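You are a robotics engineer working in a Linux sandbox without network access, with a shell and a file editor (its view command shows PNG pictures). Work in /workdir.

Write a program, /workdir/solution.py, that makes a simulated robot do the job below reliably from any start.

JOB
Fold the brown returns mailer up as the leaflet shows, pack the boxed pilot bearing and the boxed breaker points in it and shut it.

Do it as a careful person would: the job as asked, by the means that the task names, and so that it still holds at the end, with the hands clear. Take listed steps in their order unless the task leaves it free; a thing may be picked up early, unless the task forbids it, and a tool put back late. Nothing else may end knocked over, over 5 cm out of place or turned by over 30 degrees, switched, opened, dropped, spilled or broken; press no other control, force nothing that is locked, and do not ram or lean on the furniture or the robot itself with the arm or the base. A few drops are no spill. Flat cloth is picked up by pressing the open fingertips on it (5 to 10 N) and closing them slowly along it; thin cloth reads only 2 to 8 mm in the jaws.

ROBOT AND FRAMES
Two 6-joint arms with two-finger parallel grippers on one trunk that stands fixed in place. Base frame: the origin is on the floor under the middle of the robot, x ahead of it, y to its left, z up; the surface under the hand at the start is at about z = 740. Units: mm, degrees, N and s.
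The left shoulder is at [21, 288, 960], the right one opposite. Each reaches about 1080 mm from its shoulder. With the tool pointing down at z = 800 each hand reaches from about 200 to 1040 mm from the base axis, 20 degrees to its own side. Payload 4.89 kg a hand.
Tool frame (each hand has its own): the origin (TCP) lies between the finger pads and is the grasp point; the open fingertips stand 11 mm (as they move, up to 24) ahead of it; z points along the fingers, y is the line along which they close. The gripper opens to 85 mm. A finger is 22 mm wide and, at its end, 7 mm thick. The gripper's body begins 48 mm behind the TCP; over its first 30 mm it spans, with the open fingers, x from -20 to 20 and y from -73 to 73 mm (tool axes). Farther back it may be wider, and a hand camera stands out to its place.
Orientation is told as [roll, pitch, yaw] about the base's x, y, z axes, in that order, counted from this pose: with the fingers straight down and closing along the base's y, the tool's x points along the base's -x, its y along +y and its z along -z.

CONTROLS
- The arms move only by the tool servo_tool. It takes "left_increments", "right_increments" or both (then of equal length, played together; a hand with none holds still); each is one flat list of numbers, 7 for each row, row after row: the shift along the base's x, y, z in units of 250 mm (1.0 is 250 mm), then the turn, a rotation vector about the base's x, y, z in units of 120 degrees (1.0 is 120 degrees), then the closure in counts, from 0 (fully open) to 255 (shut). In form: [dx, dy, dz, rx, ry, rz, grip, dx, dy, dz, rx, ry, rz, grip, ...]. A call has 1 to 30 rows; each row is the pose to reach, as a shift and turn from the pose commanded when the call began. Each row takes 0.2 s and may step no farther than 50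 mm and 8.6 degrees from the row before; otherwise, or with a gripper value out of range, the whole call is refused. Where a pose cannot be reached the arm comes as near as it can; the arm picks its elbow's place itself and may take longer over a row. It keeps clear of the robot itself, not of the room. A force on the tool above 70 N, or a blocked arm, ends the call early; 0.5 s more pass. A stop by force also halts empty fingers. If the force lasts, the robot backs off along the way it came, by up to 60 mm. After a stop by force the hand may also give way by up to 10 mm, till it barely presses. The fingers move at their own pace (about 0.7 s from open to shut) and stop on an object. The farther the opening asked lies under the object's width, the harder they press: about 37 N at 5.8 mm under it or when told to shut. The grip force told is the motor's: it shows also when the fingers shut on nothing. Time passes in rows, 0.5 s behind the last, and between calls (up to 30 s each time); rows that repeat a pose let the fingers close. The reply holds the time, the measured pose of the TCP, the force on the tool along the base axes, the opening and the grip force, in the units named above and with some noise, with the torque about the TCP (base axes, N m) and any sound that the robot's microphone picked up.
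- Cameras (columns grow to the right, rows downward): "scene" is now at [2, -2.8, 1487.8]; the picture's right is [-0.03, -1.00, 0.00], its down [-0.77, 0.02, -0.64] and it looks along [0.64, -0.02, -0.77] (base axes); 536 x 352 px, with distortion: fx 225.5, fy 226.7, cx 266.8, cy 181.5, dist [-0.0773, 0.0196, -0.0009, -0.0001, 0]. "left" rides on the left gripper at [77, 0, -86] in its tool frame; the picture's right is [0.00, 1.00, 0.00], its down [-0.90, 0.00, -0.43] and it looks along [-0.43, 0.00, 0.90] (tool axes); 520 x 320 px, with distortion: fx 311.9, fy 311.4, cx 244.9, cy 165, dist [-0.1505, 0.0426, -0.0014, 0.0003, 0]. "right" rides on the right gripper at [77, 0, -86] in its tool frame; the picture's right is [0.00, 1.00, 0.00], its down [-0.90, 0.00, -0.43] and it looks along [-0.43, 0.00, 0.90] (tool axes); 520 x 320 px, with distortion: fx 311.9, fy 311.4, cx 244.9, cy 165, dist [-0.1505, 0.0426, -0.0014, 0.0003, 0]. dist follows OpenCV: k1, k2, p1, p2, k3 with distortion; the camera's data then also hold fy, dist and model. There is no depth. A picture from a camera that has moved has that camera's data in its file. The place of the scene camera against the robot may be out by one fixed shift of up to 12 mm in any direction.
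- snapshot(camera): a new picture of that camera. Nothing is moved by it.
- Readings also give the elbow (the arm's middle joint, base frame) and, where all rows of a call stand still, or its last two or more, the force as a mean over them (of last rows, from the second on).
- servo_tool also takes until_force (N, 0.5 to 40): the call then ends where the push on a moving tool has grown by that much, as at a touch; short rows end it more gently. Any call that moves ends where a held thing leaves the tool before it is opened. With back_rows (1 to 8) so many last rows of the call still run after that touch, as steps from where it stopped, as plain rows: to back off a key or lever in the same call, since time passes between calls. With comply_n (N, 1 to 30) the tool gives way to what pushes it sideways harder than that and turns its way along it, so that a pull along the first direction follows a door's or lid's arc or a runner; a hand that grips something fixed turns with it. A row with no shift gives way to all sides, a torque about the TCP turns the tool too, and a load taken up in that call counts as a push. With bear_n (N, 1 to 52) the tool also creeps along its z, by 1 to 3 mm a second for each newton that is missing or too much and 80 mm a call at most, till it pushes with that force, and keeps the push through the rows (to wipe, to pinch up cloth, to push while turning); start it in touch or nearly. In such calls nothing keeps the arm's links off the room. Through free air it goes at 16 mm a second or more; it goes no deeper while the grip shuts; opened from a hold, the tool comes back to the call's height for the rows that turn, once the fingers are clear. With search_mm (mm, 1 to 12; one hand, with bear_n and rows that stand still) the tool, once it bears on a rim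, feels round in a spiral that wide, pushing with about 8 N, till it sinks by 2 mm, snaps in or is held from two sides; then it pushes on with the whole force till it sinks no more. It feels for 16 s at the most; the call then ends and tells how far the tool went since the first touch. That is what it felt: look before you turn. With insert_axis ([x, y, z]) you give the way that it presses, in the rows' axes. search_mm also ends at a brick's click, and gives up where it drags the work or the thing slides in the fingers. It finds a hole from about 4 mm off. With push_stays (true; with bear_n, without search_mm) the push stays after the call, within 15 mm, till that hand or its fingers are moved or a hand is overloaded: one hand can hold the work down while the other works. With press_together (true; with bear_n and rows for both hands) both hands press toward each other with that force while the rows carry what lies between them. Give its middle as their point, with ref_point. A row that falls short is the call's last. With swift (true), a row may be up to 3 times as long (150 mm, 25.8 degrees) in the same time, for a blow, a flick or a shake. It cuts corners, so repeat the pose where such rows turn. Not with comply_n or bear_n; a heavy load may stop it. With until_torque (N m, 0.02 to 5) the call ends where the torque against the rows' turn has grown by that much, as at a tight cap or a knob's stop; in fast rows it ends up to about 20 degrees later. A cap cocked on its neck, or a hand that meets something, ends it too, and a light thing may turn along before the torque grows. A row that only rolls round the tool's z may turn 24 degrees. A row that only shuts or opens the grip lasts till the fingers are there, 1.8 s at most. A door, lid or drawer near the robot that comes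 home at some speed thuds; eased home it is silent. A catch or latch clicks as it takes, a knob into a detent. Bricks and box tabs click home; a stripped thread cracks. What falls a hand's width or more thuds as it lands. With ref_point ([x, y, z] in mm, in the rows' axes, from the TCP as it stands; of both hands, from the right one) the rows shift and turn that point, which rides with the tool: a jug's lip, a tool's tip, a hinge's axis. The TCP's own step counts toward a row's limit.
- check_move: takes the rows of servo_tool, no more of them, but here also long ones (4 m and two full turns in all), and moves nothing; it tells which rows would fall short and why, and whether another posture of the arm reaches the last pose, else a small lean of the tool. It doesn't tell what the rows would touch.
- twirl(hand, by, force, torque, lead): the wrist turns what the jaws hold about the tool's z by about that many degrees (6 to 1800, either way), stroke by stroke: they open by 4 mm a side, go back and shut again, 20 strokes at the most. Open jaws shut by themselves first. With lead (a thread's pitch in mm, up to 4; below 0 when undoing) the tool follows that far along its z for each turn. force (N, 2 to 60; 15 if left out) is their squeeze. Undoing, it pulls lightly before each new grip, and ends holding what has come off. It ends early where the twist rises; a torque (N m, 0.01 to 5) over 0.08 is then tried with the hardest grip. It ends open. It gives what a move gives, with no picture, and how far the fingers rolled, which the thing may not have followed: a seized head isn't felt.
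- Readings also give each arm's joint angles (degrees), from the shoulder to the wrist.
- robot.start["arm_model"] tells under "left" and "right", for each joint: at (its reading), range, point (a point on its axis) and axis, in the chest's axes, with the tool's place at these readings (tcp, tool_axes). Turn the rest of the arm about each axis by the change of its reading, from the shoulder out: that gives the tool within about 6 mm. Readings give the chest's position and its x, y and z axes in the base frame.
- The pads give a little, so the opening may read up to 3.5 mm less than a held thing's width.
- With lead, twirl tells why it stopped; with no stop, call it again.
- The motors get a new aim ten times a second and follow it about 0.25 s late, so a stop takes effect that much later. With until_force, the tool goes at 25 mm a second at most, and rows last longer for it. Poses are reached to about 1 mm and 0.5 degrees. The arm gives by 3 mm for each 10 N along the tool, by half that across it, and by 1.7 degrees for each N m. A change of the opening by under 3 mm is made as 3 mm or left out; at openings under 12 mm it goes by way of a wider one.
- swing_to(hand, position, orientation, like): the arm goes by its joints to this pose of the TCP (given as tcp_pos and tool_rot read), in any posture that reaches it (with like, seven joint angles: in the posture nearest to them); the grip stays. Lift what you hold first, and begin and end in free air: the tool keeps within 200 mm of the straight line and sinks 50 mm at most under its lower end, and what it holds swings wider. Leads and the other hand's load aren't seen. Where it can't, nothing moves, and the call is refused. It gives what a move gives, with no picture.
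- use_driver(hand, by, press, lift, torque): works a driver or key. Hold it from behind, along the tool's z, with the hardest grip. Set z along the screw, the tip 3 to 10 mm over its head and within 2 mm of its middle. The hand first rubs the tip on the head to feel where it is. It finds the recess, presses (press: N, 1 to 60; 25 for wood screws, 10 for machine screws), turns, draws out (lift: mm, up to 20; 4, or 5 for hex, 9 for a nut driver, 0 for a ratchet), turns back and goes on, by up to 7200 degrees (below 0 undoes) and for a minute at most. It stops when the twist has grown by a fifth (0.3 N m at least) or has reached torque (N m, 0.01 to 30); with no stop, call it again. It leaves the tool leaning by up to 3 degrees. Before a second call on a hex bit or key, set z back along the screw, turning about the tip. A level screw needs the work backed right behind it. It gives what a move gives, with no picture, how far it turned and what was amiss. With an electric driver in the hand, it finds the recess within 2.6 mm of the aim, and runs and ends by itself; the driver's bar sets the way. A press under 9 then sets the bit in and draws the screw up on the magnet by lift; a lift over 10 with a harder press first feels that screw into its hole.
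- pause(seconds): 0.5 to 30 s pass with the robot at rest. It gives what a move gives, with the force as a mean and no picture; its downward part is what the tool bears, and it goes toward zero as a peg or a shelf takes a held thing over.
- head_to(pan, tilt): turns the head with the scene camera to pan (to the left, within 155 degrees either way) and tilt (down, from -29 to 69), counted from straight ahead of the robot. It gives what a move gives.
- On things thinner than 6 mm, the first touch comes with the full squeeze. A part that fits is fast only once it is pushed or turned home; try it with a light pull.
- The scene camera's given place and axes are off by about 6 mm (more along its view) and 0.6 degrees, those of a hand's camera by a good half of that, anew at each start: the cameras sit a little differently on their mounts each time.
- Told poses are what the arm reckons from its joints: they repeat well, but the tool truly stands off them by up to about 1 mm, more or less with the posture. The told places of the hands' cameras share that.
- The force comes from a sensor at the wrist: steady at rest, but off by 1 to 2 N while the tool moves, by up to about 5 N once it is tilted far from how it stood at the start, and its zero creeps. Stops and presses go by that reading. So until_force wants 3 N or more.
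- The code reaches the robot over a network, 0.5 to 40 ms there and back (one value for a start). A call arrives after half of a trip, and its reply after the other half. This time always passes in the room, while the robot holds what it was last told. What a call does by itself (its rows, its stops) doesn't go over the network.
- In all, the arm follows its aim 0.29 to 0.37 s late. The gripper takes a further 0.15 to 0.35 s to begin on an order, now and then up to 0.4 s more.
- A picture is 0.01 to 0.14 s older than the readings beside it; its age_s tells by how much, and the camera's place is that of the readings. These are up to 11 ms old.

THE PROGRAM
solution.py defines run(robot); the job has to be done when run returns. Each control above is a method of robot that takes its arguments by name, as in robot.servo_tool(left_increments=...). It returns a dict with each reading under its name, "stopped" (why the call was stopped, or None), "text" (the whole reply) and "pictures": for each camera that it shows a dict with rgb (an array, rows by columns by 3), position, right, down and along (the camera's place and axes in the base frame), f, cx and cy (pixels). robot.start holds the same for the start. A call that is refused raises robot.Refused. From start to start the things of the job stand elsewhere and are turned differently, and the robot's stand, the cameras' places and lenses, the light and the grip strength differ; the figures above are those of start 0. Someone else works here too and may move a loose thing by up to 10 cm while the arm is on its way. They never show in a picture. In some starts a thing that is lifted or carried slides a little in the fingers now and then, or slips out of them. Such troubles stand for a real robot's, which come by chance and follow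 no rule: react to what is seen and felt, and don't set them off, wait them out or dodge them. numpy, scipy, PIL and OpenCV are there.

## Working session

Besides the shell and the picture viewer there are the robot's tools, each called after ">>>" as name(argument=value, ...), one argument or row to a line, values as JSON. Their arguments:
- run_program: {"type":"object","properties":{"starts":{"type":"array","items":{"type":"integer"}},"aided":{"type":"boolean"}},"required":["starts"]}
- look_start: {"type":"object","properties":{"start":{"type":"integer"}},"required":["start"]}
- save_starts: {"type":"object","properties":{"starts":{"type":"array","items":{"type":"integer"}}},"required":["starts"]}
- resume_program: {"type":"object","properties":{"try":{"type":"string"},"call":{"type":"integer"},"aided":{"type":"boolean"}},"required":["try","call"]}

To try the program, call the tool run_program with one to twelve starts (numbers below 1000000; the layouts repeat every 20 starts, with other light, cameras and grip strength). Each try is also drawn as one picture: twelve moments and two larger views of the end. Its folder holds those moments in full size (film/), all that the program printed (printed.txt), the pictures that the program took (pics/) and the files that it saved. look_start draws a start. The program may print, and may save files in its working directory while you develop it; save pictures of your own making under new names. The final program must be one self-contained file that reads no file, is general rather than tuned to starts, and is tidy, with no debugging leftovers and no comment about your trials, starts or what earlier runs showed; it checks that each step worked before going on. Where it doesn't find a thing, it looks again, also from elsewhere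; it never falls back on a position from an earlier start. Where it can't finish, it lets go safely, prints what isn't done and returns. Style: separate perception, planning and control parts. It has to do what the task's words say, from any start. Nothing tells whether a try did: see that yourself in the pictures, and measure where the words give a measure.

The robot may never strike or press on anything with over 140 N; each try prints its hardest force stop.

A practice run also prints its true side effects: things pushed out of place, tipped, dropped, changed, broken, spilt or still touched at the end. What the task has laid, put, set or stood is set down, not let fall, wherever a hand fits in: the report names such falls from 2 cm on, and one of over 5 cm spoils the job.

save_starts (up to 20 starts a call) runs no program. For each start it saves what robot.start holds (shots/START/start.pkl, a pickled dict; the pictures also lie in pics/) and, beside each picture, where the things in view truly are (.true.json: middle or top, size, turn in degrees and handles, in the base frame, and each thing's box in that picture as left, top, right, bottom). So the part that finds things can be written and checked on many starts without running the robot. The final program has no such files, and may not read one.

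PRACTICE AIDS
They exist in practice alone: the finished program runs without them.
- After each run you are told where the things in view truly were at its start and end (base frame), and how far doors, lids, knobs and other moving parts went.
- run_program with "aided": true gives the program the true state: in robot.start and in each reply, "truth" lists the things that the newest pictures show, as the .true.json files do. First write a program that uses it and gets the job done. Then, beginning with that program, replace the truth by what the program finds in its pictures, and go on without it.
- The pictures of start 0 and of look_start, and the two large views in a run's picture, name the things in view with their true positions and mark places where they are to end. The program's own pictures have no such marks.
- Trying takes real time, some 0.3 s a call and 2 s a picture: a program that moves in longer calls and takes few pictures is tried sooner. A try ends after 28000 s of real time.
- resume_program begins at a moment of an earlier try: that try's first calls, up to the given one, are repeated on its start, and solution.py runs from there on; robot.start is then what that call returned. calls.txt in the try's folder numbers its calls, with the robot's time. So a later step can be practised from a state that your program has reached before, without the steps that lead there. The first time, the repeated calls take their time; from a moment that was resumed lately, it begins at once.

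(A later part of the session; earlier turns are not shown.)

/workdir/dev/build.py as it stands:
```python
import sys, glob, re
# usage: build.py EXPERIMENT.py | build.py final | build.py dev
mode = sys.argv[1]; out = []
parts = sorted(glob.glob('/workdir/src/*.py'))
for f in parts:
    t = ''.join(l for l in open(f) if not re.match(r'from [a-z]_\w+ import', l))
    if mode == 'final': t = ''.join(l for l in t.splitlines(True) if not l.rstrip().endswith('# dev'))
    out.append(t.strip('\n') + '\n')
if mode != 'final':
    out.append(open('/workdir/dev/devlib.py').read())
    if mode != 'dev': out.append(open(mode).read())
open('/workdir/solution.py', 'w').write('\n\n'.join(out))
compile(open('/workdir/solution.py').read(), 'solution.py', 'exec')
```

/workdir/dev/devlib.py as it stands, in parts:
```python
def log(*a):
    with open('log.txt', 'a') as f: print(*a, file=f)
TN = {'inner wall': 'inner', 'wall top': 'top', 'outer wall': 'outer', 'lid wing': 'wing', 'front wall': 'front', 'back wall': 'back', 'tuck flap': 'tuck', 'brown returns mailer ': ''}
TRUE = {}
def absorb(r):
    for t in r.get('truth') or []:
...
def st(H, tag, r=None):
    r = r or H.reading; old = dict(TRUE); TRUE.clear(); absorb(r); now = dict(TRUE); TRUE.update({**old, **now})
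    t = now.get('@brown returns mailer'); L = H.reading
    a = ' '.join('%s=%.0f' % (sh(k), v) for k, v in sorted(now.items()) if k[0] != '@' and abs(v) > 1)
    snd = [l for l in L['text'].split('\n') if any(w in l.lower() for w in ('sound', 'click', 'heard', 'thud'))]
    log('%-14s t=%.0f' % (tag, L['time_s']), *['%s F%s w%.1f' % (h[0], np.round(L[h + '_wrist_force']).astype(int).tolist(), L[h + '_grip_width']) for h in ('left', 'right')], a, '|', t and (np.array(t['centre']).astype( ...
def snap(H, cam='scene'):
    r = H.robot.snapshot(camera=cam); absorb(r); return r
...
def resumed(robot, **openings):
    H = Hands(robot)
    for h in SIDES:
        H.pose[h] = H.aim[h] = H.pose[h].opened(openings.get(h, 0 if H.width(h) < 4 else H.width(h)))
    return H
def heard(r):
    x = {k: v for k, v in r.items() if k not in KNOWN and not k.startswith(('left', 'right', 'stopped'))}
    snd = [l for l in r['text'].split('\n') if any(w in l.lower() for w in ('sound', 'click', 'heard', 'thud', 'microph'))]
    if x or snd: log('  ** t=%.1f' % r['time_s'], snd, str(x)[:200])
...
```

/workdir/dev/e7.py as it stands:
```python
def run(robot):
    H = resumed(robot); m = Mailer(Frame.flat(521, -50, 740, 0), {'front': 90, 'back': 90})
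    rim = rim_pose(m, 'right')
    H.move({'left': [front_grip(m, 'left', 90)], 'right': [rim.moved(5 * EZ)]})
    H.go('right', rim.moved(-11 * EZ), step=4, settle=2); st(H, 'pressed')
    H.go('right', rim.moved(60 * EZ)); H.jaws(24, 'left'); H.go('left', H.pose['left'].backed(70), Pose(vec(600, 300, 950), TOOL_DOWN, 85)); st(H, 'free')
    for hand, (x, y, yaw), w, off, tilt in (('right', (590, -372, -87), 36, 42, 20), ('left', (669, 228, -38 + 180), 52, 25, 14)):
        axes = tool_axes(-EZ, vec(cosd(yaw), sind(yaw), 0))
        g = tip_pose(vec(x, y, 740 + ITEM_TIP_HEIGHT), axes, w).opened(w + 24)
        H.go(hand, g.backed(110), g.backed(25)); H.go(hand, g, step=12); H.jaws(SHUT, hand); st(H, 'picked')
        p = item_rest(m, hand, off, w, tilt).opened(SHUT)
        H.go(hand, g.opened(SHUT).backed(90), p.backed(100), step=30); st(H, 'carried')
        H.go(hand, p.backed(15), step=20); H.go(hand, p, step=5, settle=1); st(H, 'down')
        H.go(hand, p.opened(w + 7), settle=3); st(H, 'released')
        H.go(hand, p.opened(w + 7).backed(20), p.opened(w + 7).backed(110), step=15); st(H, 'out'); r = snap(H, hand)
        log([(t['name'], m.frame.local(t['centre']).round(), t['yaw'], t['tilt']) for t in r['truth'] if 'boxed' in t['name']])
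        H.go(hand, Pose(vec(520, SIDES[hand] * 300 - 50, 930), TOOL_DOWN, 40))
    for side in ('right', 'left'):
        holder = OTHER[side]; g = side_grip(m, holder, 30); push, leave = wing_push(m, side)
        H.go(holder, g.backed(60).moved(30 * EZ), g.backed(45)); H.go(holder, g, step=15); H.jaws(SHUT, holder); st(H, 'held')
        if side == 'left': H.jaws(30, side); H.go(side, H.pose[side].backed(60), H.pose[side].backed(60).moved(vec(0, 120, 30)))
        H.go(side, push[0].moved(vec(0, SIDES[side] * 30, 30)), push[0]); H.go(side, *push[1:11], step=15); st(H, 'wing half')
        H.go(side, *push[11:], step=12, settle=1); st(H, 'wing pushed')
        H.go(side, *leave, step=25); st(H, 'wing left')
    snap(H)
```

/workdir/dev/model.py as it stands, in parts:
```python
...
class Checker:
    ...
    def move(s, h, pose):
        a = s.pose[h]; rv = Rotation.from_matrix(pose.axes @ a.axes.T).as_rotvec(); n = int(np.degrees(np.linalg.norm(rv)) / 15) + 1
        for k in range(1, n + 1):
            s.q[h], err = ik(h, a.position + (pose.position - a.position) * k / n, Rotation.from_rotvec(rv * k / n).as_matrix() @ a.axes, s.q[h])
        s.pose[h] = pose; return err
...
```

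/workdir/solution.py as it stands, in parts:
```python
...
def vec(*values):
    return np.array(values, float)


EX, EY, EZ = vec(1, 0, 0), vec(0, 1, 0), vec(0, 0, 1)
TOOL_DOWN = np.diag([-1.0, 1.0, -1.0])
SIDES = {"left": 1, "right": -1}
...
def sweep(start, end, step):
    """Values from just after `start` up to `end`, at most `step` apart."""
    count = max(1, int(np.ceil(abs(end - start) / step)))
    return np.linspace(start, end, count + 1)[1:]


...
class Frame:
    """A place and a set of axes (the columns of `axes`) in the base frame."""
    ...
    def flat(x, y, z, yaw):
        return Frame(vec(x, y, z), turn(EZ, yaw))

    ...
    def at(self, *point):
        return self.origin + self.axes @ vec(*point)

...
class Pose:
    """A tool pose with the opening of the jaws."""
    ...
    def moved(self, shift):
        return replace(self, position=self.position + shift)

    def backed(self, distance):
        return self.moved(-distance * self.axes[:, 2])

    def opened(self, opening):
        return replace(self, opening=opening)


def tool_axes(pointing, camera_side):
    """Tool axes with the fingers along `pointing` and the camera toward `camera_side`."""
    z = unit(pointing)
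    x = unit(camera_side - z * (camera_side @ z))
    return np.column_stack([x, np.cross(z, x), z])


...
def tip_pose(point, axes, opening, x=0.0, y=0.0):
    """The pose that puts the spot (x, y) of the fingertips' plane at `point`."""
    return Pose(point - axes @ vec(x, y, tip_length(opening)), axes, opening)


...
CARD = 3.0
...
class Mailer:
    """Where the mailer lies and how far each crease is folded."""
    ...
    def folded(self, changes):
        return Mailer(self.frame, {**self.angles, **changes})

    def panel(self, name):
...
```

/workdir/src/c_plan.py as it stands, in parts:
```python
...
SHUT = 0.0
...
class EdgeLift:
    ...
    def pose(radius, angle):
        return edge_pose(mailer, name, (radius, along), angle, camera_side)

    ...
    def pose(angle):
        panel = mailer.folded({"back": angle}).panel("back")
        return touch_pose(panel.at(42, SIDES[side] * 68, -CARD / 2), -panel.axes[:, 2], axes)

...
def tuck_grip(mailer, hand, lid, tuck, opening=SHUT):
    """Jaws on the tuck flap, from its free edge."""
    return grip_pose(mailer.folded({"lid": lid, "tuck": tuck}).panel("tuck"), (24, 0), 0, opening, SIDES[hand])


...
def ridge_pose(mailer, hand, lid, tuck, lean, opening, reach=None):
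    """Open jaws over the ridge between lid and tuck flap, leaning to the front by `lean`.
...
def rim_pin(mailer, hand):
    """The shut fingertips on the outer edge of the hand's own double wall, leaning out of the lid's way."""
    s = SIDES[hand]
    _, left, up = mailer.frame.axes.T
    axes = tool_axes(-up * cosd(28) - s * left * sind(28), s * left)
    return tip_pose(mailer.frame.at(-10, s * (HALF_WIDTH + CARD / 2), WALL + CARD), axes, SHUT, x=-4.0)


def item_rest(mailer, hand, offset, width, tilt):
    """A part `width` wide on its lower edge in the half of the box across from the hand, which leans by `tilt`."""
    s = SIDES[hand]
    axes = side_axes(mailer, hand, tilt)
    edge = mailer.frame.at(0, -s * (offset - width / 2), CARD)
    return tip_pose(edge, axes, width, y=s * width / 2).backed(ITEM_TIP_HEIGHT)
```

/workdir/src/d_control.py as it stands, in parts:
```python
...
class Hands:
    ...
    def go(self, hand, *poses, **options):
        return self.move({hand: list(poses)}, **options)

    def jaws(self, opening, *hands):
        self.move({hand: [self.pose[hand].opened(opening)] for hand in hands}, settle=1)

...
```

```bash
cd /workdir; sed -E 's/ (Lfe|Lbe|Rfe|Rbe|Louter|Router|front|back)=(88|89|90)//g; s/ Linner=85| Ltop=94//g' runs/037*/log.txt | cut -c1-260; cut -c1-40 runs/037*/calls.txt | tail -3
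```

```text
pressed        t=207 l F[1, 0, 2] w2.9 r F[-6, 0, 25] w0.0 lid=-2 Rinner=85 Rtop=94 Rwing=6 | ([521, -49, 742], 0.0, 0) 
free           t=213 l F[0, 0, 0] w84.8 r F[0, 0, 1] w0.0 lid=-2 Rinner=85 Rtop=94 Rwing=6 | ([521, -49, 741], 0.0, 0) 
picked         t=220 l F[0, 0, 0] w84.8 r F[0, 0, 0] w36.0 lid=-2 Rinner=85 Rtop=94 Rwing=6 | ([521, -49, 741], 0.0, 0) 
carried        t=224 l F[0, 0, -1] w84.8 r F[1, 0, 0] w36.0 lid=-1 Rinner=85 Rtop=94 Rwing=7 | ([525, -44, 741], 4.0, 0) 
down           t=227 l F[0, 0, -1] w84.8 r F[1, 0, 1] w36.0 lid=-1 Rinner=85 Rtop=94 | ([525, -44, 741], 4.0, 0) 
released       t=229 l F[0, 0, -1] w84.8 r F[0, 0, 0] w42.8 lid=-1 Rinner=85 Rtop=94 | ([525, -44, 741], 4.0, 0) 
out            t=231 l F[0, 0, -1] w84.8 r F[0, 0, 1] w42.8 lid=-1 Rinner=85 Rtop=94 Rwing=7 | ([525, -44, 741], 4.0, 0) 
[('boxed pilot bearing', array([148., 278.,   9.]), -128.0, 0), ('boxed breaker points', array([ 0., 39., 12.]), 180.0, 0)]
picked         t=240 l F[0, 1, 0] w52.0 r F[0, 0, 0] w40.0 Rinner=85 Rtop=94 Rwing=7 | ([525, -44, 741], 4.0, 0) 
carried        t=244 l F[0, 0, -1] w52.0 r F[0, 0, 0] w40.0 Linner=86 Lwing=2 lid=1 Rinner=85 Rtop=94 Rwing=7 | ([484, -213, 741], 11.0, 0) 
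  !! stopped in row 5 (left hand): the force on the tool passed its limit at 90 N (the readings are from after the stop); the commanded pose is now the measured one ['left'] []
  ** t=245.1 [] {'stops so far': '1, the hardest at 90 N'}
109 240.0 s servo_tool
110 243.5 s servo_tool
111 245.1 s servo_tool
```

```bash
cd /workdir; python3 - <<'E'
s=open('/workdir/dev/e7.py').read()
s=s.replace("H.go(hand, g.opened(SHUT).backed(90), p.backed(100), step=30)","gate = Pose(m.frame.at(-25, SIDES[hand] * 240, 120), p.axes, SHUT); H.go(hand, g.opened(SHUT).backed(60), gate, p.backed(100).moved(-20 * EX), p.backed(85), step=30)")
s=s.replace("H.go(hand, Pose(vec(520, SIDES[hand] * 300 - 50, 930), TOOL_DOWN, 40))","H.go(hand, H.pose[hand].moved(-25 * EX), Pose(vec(490, SIDES[hand] * 300 - 50, 900), TOOL_DOWN, 40))")
s=s.replace("log([(t['name']","log([(t['name'][6:]")
open('/workdir/dev/e7.py','w').write(s)
s=open('/workdir/src/c_plan.py').read()
s=s.replace("edge = mailer.frame.at(0, -s * (offset","edge = mailer.frame.at(-2, -s * (offset")
open('/workdir/src/c_plan.py','w').write(s)
s=open('/workdir/dev/devlib.py').read()
s=s.replace("if k[0] != '@' and abs(v) > 1)","if k[0] != '@' and abs(v) > 1 and abs(v - SHOWN.get(k, 0)) >= 1.5 or k[0] != '@' and abs(v - SHOWN.get(k, 0)) >= 1.5)\n    SHOWN.update({k: v for k, v in now.items() if k[0] != '@' and abs(v - SHOWN.get(k, 0)) >= 1.5})")
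s=s.replace("TRUE = {}\n","TRUE = {}; SHOWN = {}\n").replace(", snd or '')",")").replace("'stopped'))","'stop'))")
open('/workdir/dev/devlib.py','w').write(s)
E
python3 dev/build.py dev/e7.py; grep -n "def st" -A8 dev/devlib.py
```

```text
17:def st(H, tag, r=None):
18-    r = r or H.reading; old = dict(TRUE); TRUE.clear(); absorb(r); now = dict(TRUE); TRUE.update({**old, **now})
19-    t = now.get('@brown returns mailer'); L = H.reading
20-    a = ' '.join('%s=%.0f' % (sh(k), v) for k, v in sorted(now.items()) if k[0] != '@' and abs(v) > 1 and abs(v - SHOWN.get(k, 0)) >= 1.5 or k[0] != '@' and abs(v - SHOWN.get(k, 0)) >= 1.5)
21-    SHOWN.update({k: v for k, v in now.items() if k[0] != '@' and abs(v - SHOWN.get(k, 0)) >= 1.5})
22-    snd = [l for l in L['text'].split('\n') if any(w in l.lower() for w in ('sound', 'click', 'heard', 'thud'))]
23-    log('%-14s t=%.0f' % (tag, L['time_s']), *['%s F%s w%.1f' % (h[0], np.round(L[h + '_wrist_force']).astype(int).tolist(), L[h + '_grip_width']) for h in ('left', 'right')], a, '|', t and (np.array(t['centre']).astype(int).tolist(), t['yaw'] + 90, t['tilt']))
24-def snap(H, cam='scene'):
25-    r = H.robot.snapshot(camera=cam); absorb(r); return r
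```

>>> resume_program(
  try="036_start0",
  call=91,
  aided=true,
)

```text
start 0: the program ran to its end; ended at 291 s after 42 calls; force stops 0; side effects: return box right side is still touched; return box right inner is still touched; picture: runs/038_start0/film.png
truly, at the start (base frame, mm): brown returns mailer middle [596.0, -83.0, 741.0], turned -93.0 degrees; boxed pilot bearing middle [669.0, 228.0, 749.0], turned -128.0 degrees; brown returns mailer inside top [600.0, -83.0, 743.0], turned -93.0 degrees; boxed breaker points middle [590.0, -372.0, 749.0], turned -87.0 degrees; brown returns mailer left inner wall middle [606.0, 106.0, 741.0], turned to -0.0 degrees (shut 90.0, open 0.0); brown returns mailer left wall top middle [604.0, 72.0, 741.0], turned to -0.0 degrees (shut 90.0, open 0.0); brown returns mailer left front ear middle [520.0, 29.0, 741.0], turned to -0.0 degrees (shut 90.0, open 0.0); brown returns mailer left outer wall middle [602.0, 37.0, 741.0], turned to -0.0 degrees (shut 90.0, open 0.0); brown returns mailer right inner wall middle [586.0, -271.0, 741.0], turned to -0.0 degrees (shut 90.0, open 0.0); brown returns mailer right wall top middle [587.0, -237.0, 741.0], turned to -0.0 degrees (shut 90.0, open 0.0); brown returns mailer left back ear middle [683.0, 20.0, 741.0], turned to 0.0 degrees (shut 90.0, open 0.0); brown returns mailer right outer wall middle [589.0, -202.0, 741.0], turned to -0.0 degrees (shut 90.0, open 0.0); brown returns mailer front wall middle [513.0, -78.0, 741.0], turned to 0.0 degrees (shut 90.0, open 0.0); brown returns mailer right back ear middle [671.0, -194.0, 741.0], turned to 0.0 degrees (shut 90.0, open 0.0); brown returns mailer right front ear middle [508.0, -186.0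, 741.0], turned to -0.0 degrees (shut 90.0, open 0.0); brown returns mailer left lid wing middle [765.0, 9.0, 741.0], turned to 0.0 degrees (shut 90.0, open 0.0)
truly, at the end (base frame, mm): brown returns mailer middle [521.0, -50.0, 742.0], turned -90.0 degrees; boxed pilot bearing middle [519.0, -74.0, 753.0], turned -90.0 degrees; brown returns mailer inside top [525.0, -50.0, 743.0], turned -90.0 degrees; boxed breaker points middle [520.0, -10.0, 752.0], turned -179.0 degrees; brown returns mailer right wall top middle [520.0, -135.0, 804.0], turned to 94.2 degrees (shut 90.0, open 0.0); brown returns mailer right front ear middle [492.0, -135.0, 772.0], turned to 89.5 degrees (shut 90.0, open 0.0); brown returns mailer right inner wall middle [520.0, -132.0, 773.0], turned to 86.3 degrees (shut 90.0, open 0.0); brown returns mailer right outer wall middle [520.0, -139.0, 773.0], turned to 89.8 degrees (shut 90.0, open 0.0); brown returns mailer right lid wing middle [552.0, -129.0, 855.0], turned to 85.5 degrees (shut 90.0, open 0.0); brown returns mailer front wall middle [469.0, -50.0, 773.0], turned to 90.1 degrees (shut 90.0, open 0.0); brown returns mailer left lid wing middle [552.0, 28.0, 855.0], turned to 85.7 degrees (shut 90.0, open 0.0); brown returns mailer back wall middle [573.0, -50.0, 773.0], turned to 89.1 degrees (shut 90.0, open 0.0); brown returns mailer lid middle [575.0, -50.0, 854.0], turned to -1.4 degrees (shut 90.0, open 0.0); brown returns mailer left wall top middle [521.0, 35.0, 804.0], turned to 92.7 degrees (shut 90.0, open 0.0); brown returns mailer left outer wall middle [521.0, 38.0, 773.0], turned to 89.6 degrees (shut 90.0, open 0.0); brown returns mailer left inner wall middle [521.0, 31.0, 774.0], turned to 86.6 degrees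 (shut 90.0, open 0.0)
truly, parts that move: brown returns mailer left inner wall turns from 90 (shut) to 0 (open) degrees: -0 at the start, -0 to 86.6 on the way, 86.6 at the end; brown returns mailer left wall top turns from 90 (shut) to 0 (open) degrees: -0 at the start, -0 to 94.2 on the way, 92.7 at the end; brown returns mailer left front ear turns from 90 (shut) to 0 (open) degrees: -0 at the start, -0 to 89.6 on the way, 89.4 at the end; brown returns mailer left outer wall turns from 90 (shut) to 0 (open) degrees: -0 at the start, -0 to 90.1 on the way, 89.6 at the end; brown returns mailer right inner wall turns from 90 (shut) to 0 (open) degrees: -0 at the start, -0 to 98.7 on the way, 86.3 at the end; brown returns mailer right wall top turns from 90 (shut) to 0 (open) degrees: -0 at the start, -0 to 94.4 on the way, 94.2 at the end; brown returns mailer left back ear turns from 90 (shut) to 0 (open) degrees: 0 at the start, 0 to 89.4 on the way, 89.4 at the end; brown returns mailer right outer wall turns from 90 (shut) to 0 (open) degrees: -0 at the start, -0 to 90.1 on the way, 89.8 at the end
```

```bash
cd /workdir; cat runs/038*/log.txt | cut -c1-260; cut -c1-40 runs/038*/calls.txt | tail -3
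```

```text
pressed        t=207 l F[1, 0, 2] w2.9 r F[-6, 0, 25] w0.0 back=89 front=90 Lbe=89 Linner=85 Louter=90 Ltop=94 lid=-2 Rbe=90 Rfe=90 Rinner=85 Router=90 Rtop=94 Rwing=6 | ([521, -49, 742], 0.0, 0)
free           t=213 l F[0, 0, 0] w84.8 r F[0, 0, 1] w0.0  | ([521, -49, 741], 0.0, 0)
picked         t=220 l F[0, 0, 0] w84.8 r F[0, 0, 0] w36.0  | ([521, -49, 741], 0.0, 0)
carried        t=226 l F[0, 0, 0] w84.8 r F[0, 0, 0] w36.0  | ([521, -49, 741], 0.0, 0)
down           t=229 l F[0, 0, 0] w84.8 r F[1, -1, 2] w36.0  | ([521, -49, 741], 0.0, 0)
released       t=230 l F[0, 0, 0] w84.8 r F[1, -1, 0] w42.8  | ([521, -49, 741], 0.0, 0)
out            t=233 l F[0, 0, 0] w84.8 r F[0, 0, 0] w42.8  | ([521, -49, 741], 0.0, 0)
[('pilot bearing', array([148., 278.,   9.]), -128.0, 0), ('breaker points', array([-1., 40., 12.]), -179.0, 0)]
picked         t=242 l F[0, 0, 0] w52.0 r F[0, 0, 0] w39.6  | ([521, -49, 741], 0.0, 0)
carried        t=246 l F[0, 1, -1] w52.0 r F[0, 0, 0] w39.6  | ([521, -49, 741], 0.0, 0)
down           t=249 l F[1, 0, 1] w52.0 r F[0, 0, 0] w39.6  | ([521, -49, 741], 0.0, 0)
released       t=251 l F[0, 0, 0] w59.2 r F[0, 0, 0] w39.6  | ([521, -49, 741], 0.0, 0)
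out            t=253 l F[0, 1, 0] w59.2 r F[0, 0, 0] w39.6  | ([521, -49, 741], 0.0, 0)
[('pilot bearing', array([ -1., -23.,  12.]), -90.0, 0), ('breaker points', array([-1., 42., 12.]), -179.0, 0)]
held           t=261 l F[0, 2, 1] w9.5 r F[0, 0, 1] w39.6 Lfe=90 | ([521, -50, 741], 0.0, 0)
wing half      t=267 l F[-1, 3, 0] w9.5 r F[2, -3, 0] w0.0 back=91 lid=5 Rwing=76 | ([520, -50, 742], 0.0, 0)
wing pushed    t=269 l F[1, 2, 0] w9.5 r F[-1, -2, 0] w0.0 lid=-5 Rwing=166 | ([521, -49, 741], 1.0, 0)
wing left      t=272 l F[0, 1, 1] w9.5 r F[1, -1, 0] w0.0 back=89 lid=-2 Rwing=86 | ([521, -50, 742], 0.0, 0)
held           t=277 l F[0, 1, 0] w9.5 r F[0, 1, 1] w9.5  | ([520, -50, 741], 0.0, 0)
wing half      t=286 l F[1, 2, 0] w0.0 r F[-2, -1, 1] w9.5 back=91 Lwing=76 lid=6 | ([519, -50, 742], 1.0, 0)
wing pushed    t=289 l F[-3, 2, 0] w0.0 r F[1, 0, 1] w9.5 back=89 Lwing=166 lid=-4 | ([521, -51, 741], 0.0, 0)
wing left      t=291 l F[-1, 0, 0] w0.0 r F[1, 0, 2] w9.5 Lwing=86 lid=-1 | ([521, -50, 741], 0.0, 0)
131 288.9 s servo_tool
132 291.2 s servo_tool
133 291.2 s snapshot
```

```bash
cd /workdir; cat > dev/e8.py <<'E'
def run(robot):
    H = resumed(robot, right=0); m = Mailer(Frame.flat(521, -50, 740, 0), {'front': 90, 'back': 90})
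    H.jaws(26, 'right'); pin = rim_pin(m, 'right'); g = tuck_grip(m, 'left', 0, 0, 36)
    H.move({'right': [H.pose['right'].backed(50), pin.backed(70), pin.backed(25)], 'left': [H.pose['left'].backed(40).moved(100 * EZ), g.backed(70), g.backed(60)]}); st(H, 'near')
    H.move({'right': [pin.backed(-10)], 'left': [g]}, step=10, settle=1); H.jaws(SHUT, 'left'); st(H, 'pinned')
    for a in (30, 60, 90, 112):
        H.go('left', *[tuck_grip(m, 'left', -40 * t / 112, t) for t in (a - 20, a - 10, a)]); st(H, 'tuck %d' % a)
    H.go('left', *[tuck_grip(m, 'left', np.interp(k, (0, 1), (-40, 14)), np.interp(k, (0, 1), (112, 55))) for k in np.linspace(0, 1, 8)]); st(H, 'unfold')
    H.go('left', *[tuck_grip(m, 'left', k, 55) for k in (7, 0)]); st(H, 'rest')
    H.jaws(40, 'left'); H.go('left', H.pose['left'].backed(55)); st(H, 'let go')
    p = ridge_pose(m, 'left', -12, 58, -30, 85, 30)
    H.go('left', H.pose['left'].moved(70 * EZ), p.moved(85 * EZ), p.moved(30 * EZ)); H.go('left', p, step=10); st(H, 'astride')
    for lid, tuck, lean, w, reach in ((0, 58, -30, 85, 30), (15, 58, -30, 85, 30), (30, 58, -30, 85, 30), (30, 58, -24, 66, None), (34, 70, -17, 64, None), (38, 80, -10, 62, None), (42, 92, -2, 59, None), (45, 102, 5, 55, None), (50, 112, 14, 48, None), (58, 114, 22, 42, None), (66, 112, 28, 38, None)):
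        H.go('left', ridge_pose(m, 'left', lid, tuck, lean, w, reach), step=8, twist=4, settle=1); st(H, 'lid %d %d' % (lid, tuck))
    H.go('left', ridge_pose(m, 'left', 66, 112, 28, 60, 30), settle=2); st(H, 'opened')
    H.go('left', H.pose['left'].backed(60), step=15); st(H, 'off')
    axes = tool_axes(-EZ, EY)
    press = lambda a: tip_pose(m.folded({'lid': a}).panel('lid').at(80, 0, -CARD / 2), axes, SHUT, y=7 * np.sign(axes[0, 1]) * -1)
    H.go('left', press(55).moved(25 * EZ), settle=2)
    for a in (66, 80, 88, 91, 94):
        H.go('left', press(a), step=6, settle=1); st(H, 'press %d' % a)
    H.go('left', H.pose['left'].moved(80 * EZ)); st(H, 'up')
    H.go('right', pin.backed(80)); st(H, 'clear'); H.reading = robot.pause(seconds=5); st(H, 'later'); snap(H); snap(H, 'left')
E
python3 dev/build.py dev/e8.py
```

```text
(no output)
```

>>> resume_program(
  try="038_start0",
  call=132,
  aided=true,
)

```text
start 0: the program ran to its end; ended at 356 s after 39 calls; force stops 0; side effects: none; picture: runs/039_start0/film.png
truly, at the start (base frame, mm): brown returns mailer middle [596.0, -83.0, 741.0], turned -93.0 degrees; boxed pilot bearing middle [669.0, 228.0, 749.0], turned -128.0 degrees; brown returns mailer inside top [600.0, -83.0, 743.0], turned -93.0 degrees; boxed breaker points middle [590.0, -372.0, 749.0], turned -87.0 degrees; brown returns mailer left inner wall middle [606.0, 106.0, 741.0], turned to -0.0 degrees (shut 90.0, open 0.0); brown returns mailer left wall top middle [604.0, 72.0, 741.0], turned to -0.0 degrees (shut 90.0, open 0.0); brown returns mailer left front ear middle [520.0, 29.0, 741.0], turned to -0.0 degrees (shut 90.0, open 0.0); brown returns mailer left outer wall middle [602.0, 37.0,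 741.0], turned to -0.0 degrees (shut 90.0, open 0.0); brown returns mailer right inner wall middle [586.0, -271.0, 741.0], turned to -0.0 degrees (shut 90.0, open 0.0); brown returns mailer right wall top middle [587.0, -237.0, 741.0], turned to -0.0 degrees (shut 90.0, open 0.0); brown returns mailer left back ear middle [683.0, 20.0, 741.0], turned to 0.0 degrees (shut 90.0, open 0.0); brown returns mailer right outer wall middle [589.0, -202.0, 741.0], turned to -0.0 degrees (shut 90.0, open 0.0); brown returns mailer front wall middle [513.0, -78.0, 741.0], turned to 0.0 degrees (shut 90.0, open 0.0); brown returns mailer right back ear middle [671.0, -194.0, 741.0], turned to 0.0 degrees (shut 90.0, open 0.0); brown returns mailer right front ear middle [508.0, -186.0, 741.0], turned to -0.0 degrees (shut 90.0, open 0.0); brown returns mailer left lid wing middle [765.0, 9.0, 741.0], turned to 0.0 degrees (shut 90.0, open 0.0)
truly, at the end (base frame, mm): brown returns mailer middle [576.0, -52.0, 741.0], turned -106.0 degrees; boxed pilot bearing middle [566.0, -75.0, 752.0], turned -107.0 degrees; brown returns mailer inside top [580.0, -53.0, 743.0], turned -106.0 degrees; boxed breaker points middle [583.0, -12.0, 752.0], turned 165.0 degrees; brown returns mailer tuck flap middle [547.0, -44.0, 881.0], turned to 70.7 degrees (shut 90.0, open 0.0); brown returns mailer right lid wing middle [558.0, -129.0, 834.0], turned to 86.5 degrees (shut 90.0, open 0.0); brown returns mailer lid middle [599.0, -59.0, 846.0], turned to 32.9 degrees (shut 90.0, open 0.0); brown returns mailer right wall top middle [552.0, -134.0, 804.0], turned to 91.9 degrees (shut 90.0, open 0.0); brown returns mailer front wall middle [526.0, -38.0, 773.0], turned to 89.5 degrees (shut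 90.0, open 0.0); brown returns mailer right outer wall middle [551.0, -137.0, 773.0], turned to 89.6 degrees (shut 90.0, open 0.0); brown returns mailer right inner wall middle [553.0, -130.0, 774.0], turned to 87.5 degrees (shut 90.0, open 0.0); brown returns mailer left lid wing middle [602.0, 22.0, 834.0], turned to 86.5 degrees (shut 90.0, open 0.0); brown returns mailer left wall top middle [600.0, 29.0, 804.0], turned to 91.6 degrees (shut 90.0, open 0.0); brown returns mailer left inner wall middle [598.0, 26.0, 774.0], turned to 87.7 degrees (shut 90.0, open 0.0); brown returns mailer back wall middle [625.0, -67.0, 773.0], turned to 90.2 degrees (shut 90.0, open 0.0); brown returns mailer left outer wall middle [600.0, 33.0, 773.0], turned to 89.6 degrees (shut 90.0, open 0.0)
truly, parts that move: brown returns mailer left inner wall turns from 90 (shut) to 0 (open) degrees: -0 at the start, -0 to 87.7 on the way, 87.7 at the end; brown returns mailer left wall top turns from 90 (shut) to 0 (open) degrees: -0 at the start, -0 to 94.2 on the way, 91.6 at the end; brown returns mailer left front ear turns from 90 (shut) to 0 (open) degrees: -0 at the start, -0 to -0 on the way, -0 at the end; brown returns mailer left outer wall turns from 90 (shut) to 0 (open) degrees: -0 at the start, -0 to 90.1 on the way, 89.6 at the end; brown returns mailer right inner wall turns from 90 (shut) to 0 (open) degrees: -0 at the start, -0 to 98.7 on the way, 87.5 at the end; brown returns mailer right wall top turns from 90 (shut) to 0 (open) degrees: -0 at the start, -0 to 94.5 on the way, 91.9 at the end; brown returns mailer left back ear turns from 90 (shut) to 0 (open) degrees: 0 at the start, 0 to 89.6 on the way, 89.4 at the end; brown returns mailer right outer wall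 turns from 90 (shut) to 0 (open) degrees: -0 at the start, -0 to 90.4 on the way, 89.6 at the end
```

```bash
cd /workdir; cat runs/039*/log.txt | cut -c1-260; cut -c1-40 runs/039*/calls.txt | tail -3
```

```text
near           t=297 l F[0, 0, 0] w35.6 r F[0, 0, 1] w0.0 back=89 front=90 Linner=87 Ltop=93 Lwing=86 Rbe=89 Rfe=89 Rinner=86 Router=90 Rtop=93 Rwing=86 | ([521, -50, 741], 0.0, 0)
pinned         t=301 l F[1, 1, 1] w2.9 r F[-4, -8, 20] w0.0 lid=2 | ([521, -49, 741], 0.0, 0)
tuck 30        t=302 l F[-3, 2, 2] w3.2 r F[-2, -7, 20] w0.0 lid=-6 tuck=26 | ([522, -49, 741], 0.0, 0)
tuck 60        t=304 l F[-2, 3, 5] w3.2 r F[0, -5, 19] w0.0 back=86 Lbe=89 lid=-13 tuck=55 | ([523, -49, 741], -1.0, 0)
tuck 90        t=305 l F[-1, 4, 8] w3.2 r F[0, -5, 19] w0.0 lid=-22 tuck=86 | ([523, -48, 741], -1.0, 0)
tuck 112       t=306 l F[1, 3, 8] w3.2 r F[0, -5, 19] w0.0 lid=-32 tuck=108 | ([523, -48, 741], -1.0, 0)
unfold         t=309 l F[1, 6, 0] w3.2 r F[0, -6, 20] w0.0 back=91 lid=13 tuck=55 | ([523, -48, 742], -1.0, 0)
rest           t=310 l F[-1, 6, 2] w3.2 r F[1, -5, 18] w0.0 lid=-0 | ([523, -48, 742], 0.0, 0)
let go         t=313 l F[-1, 3, -1] w40.0 r F[1, -4, 18] w0.0  | ([523, -48, 741], -1.0, 0)
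astride        t=318 l F[0, -1, 1] w85.1 r F[1, -3, 18] w0.0 tuck=57 | ([523, -48, 741], -1.0, 0)
lid 0 58       t=319 l F[1, -1, -1] w85.1 r F[1, -4, 18] w0.0 tuck=55 | ([523, -48, 741], -1.0, 0)
lid 15 58      t=321 l F[3, 0, -1] w85.1 r F[0, -4, 18] w0.0 lid=12 | ([522, -48, 741], 0.0, 0)
lid 30 58      t=322 l F[5, 0, 1] w85.1 r F[0, -3, 18] w0.0 lid=26 | ([522, -47, 741], 0.0, 0)
lid 30 58      t=323 l F[1, 0, 0] w66.4 r F[0, -1, 17] w0.0 lid=24 tuck=64 | ([516, -45, 741], 3.0, 0)
lid 34 70      t=325 l F[1, 0, 3] w64.1 r F[1, -2, 17] w0.0 lid=27 tuck=77 | ([516, -45, 741], 3.0, 0)
lid 38 80      t=326 l F[1, 0, 5] w61.6 r F[0, -2, 17] w0.0 lid=30 Rtop=94 Rwing=87 tuck=88 | ([516, -45, 741], 3.0, 0)
lid 42 92      t=328 l F[0, 0, 4] w58.3 r F[1, -2, 17] w0.0 Lwing=87 lid=35 tuck=98 | ([516, -45, 741], 3.0, 0)
lid 45 102     t=330 l F[-1, 0, 3] w55.3 r F[1, -3, 16] w0.0 lid=39 tuck=108 | ([516, -45, 741], 3.0, 0)
lid 50 112     t=332 l F[-1, 0, 2] w48.1 r F[1, -2, 16] w0.0 lid=43 tuck=118 | ([516, -45, 741], 3.0, 0)
  !! stopped in row 3 (left hand): the held thing left the tool; the commanded pose is now the measured one [] []
lid 58 114     t=334 l F[0, 1, 3] w43.2 r F[-1, -2, 17] w0.0 lid=51 Rwing=89 tuck=122 | ([514, -44, 741], 4.0, 0)
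lid 66 112     t=335 l F[4, 0, 2] w36.7 r F[-1, -2, 18] w0.0 lid=60 tuck=126 | ([514, -44, 741], 4.0, 0)
opened         t=337 l F[4, 1, 2] w60.8 r F[0, -2, 18] w0.0 tuck=106 | ([514, -44, 741], 4.0, 0)
off            t=338 l F[0, 1, 0] w60.5 r F[0, -3, 16] w0.0 lid=32 tuck=71 | ([514, -44, 741], 5.0, 0)
press 66       t=342 l F[-1, 1, 2] w0.0 r F[0, -1, 1] w0.0 lid=54 Rtop=92 tuck=92 | ([565, -50, 741], -18.0, 0)
press 80       t=344 l F[0, 0, 2] w0.0 r F[0, -2, 1] w0.0 lid=62 | ([566, -50, 741], -18.0, 0)
press 88       t=345 l F[-1, 0, 1] w0.0 r F[0, -1, 0] w0.0 lid=59 tuck=95 | ([571, -51, 741], -17.0, 0)
press 91       t=346 l F[0, 0, 1] w0.0 r F[0, -1, 1] w0.0  | ([573, -52, 741], -16.0, 0)
press 94       t=348 l F[-1, 1, 2] w0.0 r F[0, -1, 1] w0.0 tuck=93 | ([575, -52, 741], -16.0, 0)
up             t=349 l F[0, 0, 0] w0.0 r F[1, -2, 0] w0.0 lid=33 Rwing=86 tuck=71 | ([576, -52, 741], -16.0, 0)
clear          t=350 l F[0, 0, 0] w0.0 r F[0, 0, 0] w0.0  | ([576, -52, 741], -16.0, 0)
later          t=356 l F[0, 0, 0] w0.0 r F[0, -1, 0] w0.0  | ([576, -52, 741], -16.0, 0)
169 355.6 s pause
170 355.6 s snapshot
171 355.6 s snapshot
```

```bash
cd /workdir; cat > dev/e8.py <<'E'
def run(robot):
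    H = resumed(robot, right=0); m = Mailer(Frame.flat(521, -50, 740, 0), {'front': 90, 'back': 90})
    H.jaws(26, 'right'); pin = rim_pin(m, 'right'); g = tuck_grip(m, 'left', 0, 0, 36)
    H.move({'right': [H.pose['right'].backed(50), pin.backed(70), pin.moved(15 * EZ)], 'left': [H.pose['left'].backed(40).moved(100 * EZ), g.backed(70), g.backed(60)]}); st(H, 'near')
    H.move({'right': [pin.moved(-14 * EZ)], 'left': [g]}, step=10, settle=1); H.jaws(SHUT, 'left'); st(H, 'pinned')
    H.go('left', *[tuck_grip(m, 'left', -40 * t / 112, t) for t in sweep(0, 112, 10)]); st(H, 'tuck')
    H.go('left', *[tuck_grip(m, 'left', np.interp(k, (0, 1), (-40, 5)), np.interp(k, (0, 1), (112, 55))) for k in np.linspace(0, 1, 8)]); st(H, 'unfold')
    H.jaws(40, 'left'); H.go('left', H.pose['left'].backed(55)); st(H, 'let go')
    p = ridge_pose(m, 'left', -14, 58, -30, 85, 25)
    H.go('left', H.pose['left'].moved(70 * EZ), p.moved(85 * EZ), p.moved(30 * EZ)); H.go('left', p, step=10); st(H, 'astride')
    for lid, tuck, lean, w, reach in ((15, 58, -30, 85, 25), (32, 58, -30, 85, 25), (34, 58, -22, 70, None), (40, 76, -10, 62, None), (46, 96, 4, 57, None), (51, 107, 13, 50, None), (58, 108, 20, 44, None), (68, 106, 27, 38, None), (72, 100, 24, 60, 28), (80, 95, 12, 60, 28), (88, 90, 5, 60, 28), (93, 90, 5, 60, 28), (96, 90, 5, 60, 28)):
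        H.go('left', ridge_pose(m, 'left', lid, tuck, lean, w, reach), step=8, twist=4, settle=1); st(H, 'lid %d %d' % (lid, tuck))
    H.go('left', H.pose['left'].moved(15 * EZ), step=4); st(H, 'up')
    H.go('left', H.pose['left'].moved(80 * EZ)); st(H, 'up')
    H.go('right', pin.moved(10 * EZ), pin.backed(80)); st(H, 'clear'); H.reading = robot.pause(seconds=10); st(H, 'later'); snap(H); snap(H, 'left')
E
python3 dev/build.py dev/e8.py
```

```text
(no output)
```

>>> resume_program(
  try="038_start0",
  call=132,
  aided=true,
)

```text
start 0: the program ran to its end; ended at 350 s after 30 calls; force stops 0; side effects: none; picture: runs/040_start0/film.png
truly, at the start (base frame, mm): brown returns mailer middle [596.0, -83.0, 741.0], turned -93.0 degrees; boxed pilot bearing middle [669.0, 228.0, 749.0], turned -128.0 degrees; brown returns mailer inside top [600.0, -83.0, 743.0], turned -93.0 degrees; boxed breaker points middle [590.0, -372.0, 749.0], turned -87.0 degrees; brown returns mailer left inner wall middle [606.0, 106.0, 741.0], turned to -0.0 degrees (shut 90.0, open 0.0); brown returns mailer left wall top middle [604.0, 72.0, 741.0], turned to -0.0 degrees (shut 90.0, open 0.0); brown returns mailer left front ear middle [520.0, 29.0, 741.0], turned to -0.0 degrees (shut 90.0, open 0.0); brown returns mailer left outer wall middle [602.0, 37.0, 741.0], turned to -0.0 degrees (shut 90.0, open 0.0); brown returns mailer right inner wall middle [586.0, -271.0, 741.0], turned to -0.0 degrees (shut 90.0, open 0.0); brown returns mailer right wall top middle [587.0, -237.0, 741.0], turned to -0.0 degrees (shut 90.0, open 0.0); brown returns mailer left back ear middle [683.0, 20.0, 741.0], turned to 0.0 degrees (shut 90.0, open 0.0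); brown returns mailer right outer wall middle [589.0, -202.0, 741.0], turned to -0.0 degrees (shut 90.0, open 0.0); brown returns mailer front wall middle [513.0, -78.0, 741.0], turned to 0.0 degrees (shut 90.0, open 0.0); brown returns mailer right back ear middle [671.0, -194.0, 741.0], turned to 0.0 degrees (shut 90.0, open 0.0); brown returns mailer right front ear middle [508.0, -186.0, 741.0], turned to -0.0 degrees (shut 90.0, open 0.0); brown returns mailer left lid wing middle [765.0, 9.0, 741.0], turned to 0.0 degrees (shut 90.0, open 0.0)
truly, at the end (base frame, mm): brown returns mailer middle [518.0, -47.0, 741.0], turned -88.0 degrees; brown returns mailer right wall top middle [521.0, -132.0, 804.0], turned to 92.8 degrees (shut 90.0, open 0.0); brown returns mailer lid middle [518.0, -47.0, 802.0], turned to 91.5 degrees (shut 90.0, open 0.0); brown returns mailer right lid wing middle [522.0, -125.0, 779.0], turned to 89.0 degrees (shut 90.0, open 0.0); brown returns mailer right outer wall middle [521.0, -136.0, 773.0], turned to 89.6 degrees (shut 90.0, open 0.0); brown returns mailer front wall middle [466.0, -49.0, 773.0], turned to 89.3 degrees (shut 90.0, open 0.0); brown returns mailer right inner wall middle [521.0, -129.0, 774.0], turned to 86.5 degrees (shut 90.0, open 0.0); brown returns mailer tuck flap middle [469.0, -49.0, 772.0], turned to 88.1 degrees (shut 90.0, open 0.0); brown returns mailer right front ear middle [492.0, -134.0, 772.0], turned to 89.4 degrees (shut 90.0, open 0.0); brown returns mailer left wall top middle [514.0, 38.0, 804.0], turned to 92.4 degrees (shut 90.0, open 0.0); brown returns mailer left lid wing middle [516.0, 30.0, 779.0], turned to 89.0 degrees (shut 90.0, open 0.0); brown returns mailer left front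 ear middle [485.0, 37.0, 772.0], turned to 89.4 degrees (shut 90.0, open 0.0); brown returns mailer left inner wall middle [514.0, 34.0, 774.0], turned to 87.0 degrees (shut 90.0, open 0.0); brown returns mailer back wall middle [568.0, -45.0, 773.0], turned to 91.1 degrees (shut 90.0, open 0.0); brown returns mailer left outer wall middle [514.0, 41.0, 773.0], turned to 89.6 degrees (shut 90.0, open 0.0)
truly, parts that move: brown returns mailer left inner wall turns from 90 (shut) to 0 (open) degrees: -0 at the start, -0 to 87 on the way, 87 at the end; brown returns mailer left wall top turns from 90 (shut) to 0 (open) degrees: -0 at the start, -0 to 92.7 on the way, 92.4 at the end; brown returns mailer left front ear turns from 90 (shut) to 0 (open) degrees: -0 at the start, -0 to 89.4 on the way, 89.4 at the end; brown returns mailer left outer wall turns from 90 (shut) to 0 (open) degrees: -0 at the start, -0 to 89.6 on the way, 89.6 at the end; brown returns mailer right inner wall turns from 90 (shut) to 0 (open) degrees: -0 at the start, -0 to 86.5 on the way, 86.5 at the end; brown returns mailer right wall top turns from 90 (shut) to 0 (open) degrees: -0 at the start, -0 to 94.4 on the way, 92.8 at the end; brown returns mailer left back ear turns from 90 (shut) to 0 (open) degrees: 0 at the start, 0 to 0 on the way, 0 at the end; brown returns mailer right outer wall turns from 90 (shut) to 0 (open) degrees: -0 at the start, -0 to 90.4 on the way, 89.6 at the end
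```

```bash
cd /workdir; cat runs/040*/log.txt | cut -c1-260; cut -c1-40 runs/040*/calls.txt | tail -3
```

```text
near           t=297 l F[0, 0, 0] w35.6 r F[0, -1, 0] w0.0 back=89 front=90 Ltop=93 Lwing=86 Rbe=89 Rfe=89 Rinner=86 Router=90 Rtop=93 Rwing=86 | ([521, -50, 741], 0.0, 0)
pinned         t=301 l F[0, 0, 0] w2.9 r F[-6, -2, 30] w0.0  | ([521, -50, 741], 0.0, 0)
tuck           t=304 l F[0, 3, 8] w3.2 r F[-2, -4, 27] w0.0 back=86 lid=-32 tuck=108 | ([522, -50, 741], -1.0, 0)
unfold         t=307 l F[1, 5, 2] w2.9 r F[-2, -5, 26] w0.0 back=90 lid=5 tuck=55 | ([522, -50, 742], -1.0, 0)
let go         t=309 l F[-1, 2, 0] w40.0 r F[-1, -5, 26] w0.0 lid=-2 | ([522, -49, 741], -1.0, 0)
astride        t=315 l F[1, -1, 0] w85.1 r F[-1, -4, 26] w0.0  | ([522, -49, 741], -1.0, 0)
lid 15 58      t=316 l F[2, -1, -1] w85.1 r F[-2, -5, 26] w0.0 lid=12 | ([522, -49, 741], -1.0, 0)
lid 32 58      t=318 l F[5, 2, 1] w85.1 r F[-1, -4, 26] w0.0 lid=26 | ([521, -49, 742], 0.0, 0)
lid 34 58      t=319 l F[4, 2, 6] w69.7 r F[-1, -3, 26] w0.0 tuck=63 | ([518, -48, 741], 2.0, 0)
lid 40 76      t=321 l F[1, 0, 3] w61.6 r F[-1, -3, 26] w0.0 Lwing=87 lid=35 Rwing=88 tuck=79 | ([518, -48, 741], 2.0, 0)
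lid 46 96      t=323 l F[-1, 0, 3] w56.3 r F[-1, -3, 26] w0.0 lid=42 tuck=99 | ([518, -48, 741], 2.0, 0)
lid 51 107     t=324 l F[-2, 1, 4] w49.1 r F[0, -3, 26] w0.0 lid=46 tuck=110 | ([518, -48, 741], 2.0, 0)
lid 58 108     t=326 l F[3, 2, 2] w42.8 r F[-1, -3, 26] w0.0 lid=53 tuck=114 | ([518, -48, 741], 2.0, 0)
  !! stopped in row 3 (left hand): the held thing left the tool; the commanded pose is now the measured one [] []
lid 68 106     t=329 l F[2, 1, 2] w38.3 r F[-3, -5, 27] w0.0 lid=63 tuck=112 | ([518, -48, 741], 2.0, 0)
lid 72 100     t=330 l F[3, 0, 2] w60.5 r F[-3, -5, 26] w0.0 Linner=87 lid=67 tuck=105 | ([518, -48, 741], 2.0, 0)
lid 80 95      t=332 l F[-1, 0, 2] w59.9 r F[-3, -5, 26] w0.0 Lwing=89 lid=76 tuck=101 | ([518, -48, 741], 2.0, 0)
lid 88 90      t=333 l F[-1, 0, 3] w59.9 r F[-3, -4, 26] w0.0 lid=85 tuck=94 | ([518, -48, 741], 2.0, 0)
lid 93 90      t=334 l F[0, 0, 3] w59.9 r F[-2, -4, 26] w0.0 lid=90 tuck=89 | ([518, -48, 741], 2.0, 0)
lid 96 90      t=336 l F[0, 1, 8] w60.8 r F[-2, -4, 26] w0.0  | ([518, -48, 741], 2.0, 0)
up             t=337 l F[1, 0, 0] w59.9 r F[-2, -4, 26] w0.0  | ([518, -48, 741], 2.0, 0)
up             t=338 l F[0, 0, 0] w59.9 r F[-2, -4, 26] w0.0  | ([518, -47, 741], 2.0, 0)
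clear          t=339 l F[0, 0, 0] w59.9 r F[0, 0, 0] w0.0  | ([518, -47, 741], 2.0, 0)
later          t=350 l F[1, 0, 0] w59.9 r F[1, -1, 0] w0.0  | ([518, -47, 741], 2.0, 0)
160 350.0 s pause
161 350.0 s snapshot
162 350.1 s snapshot
```

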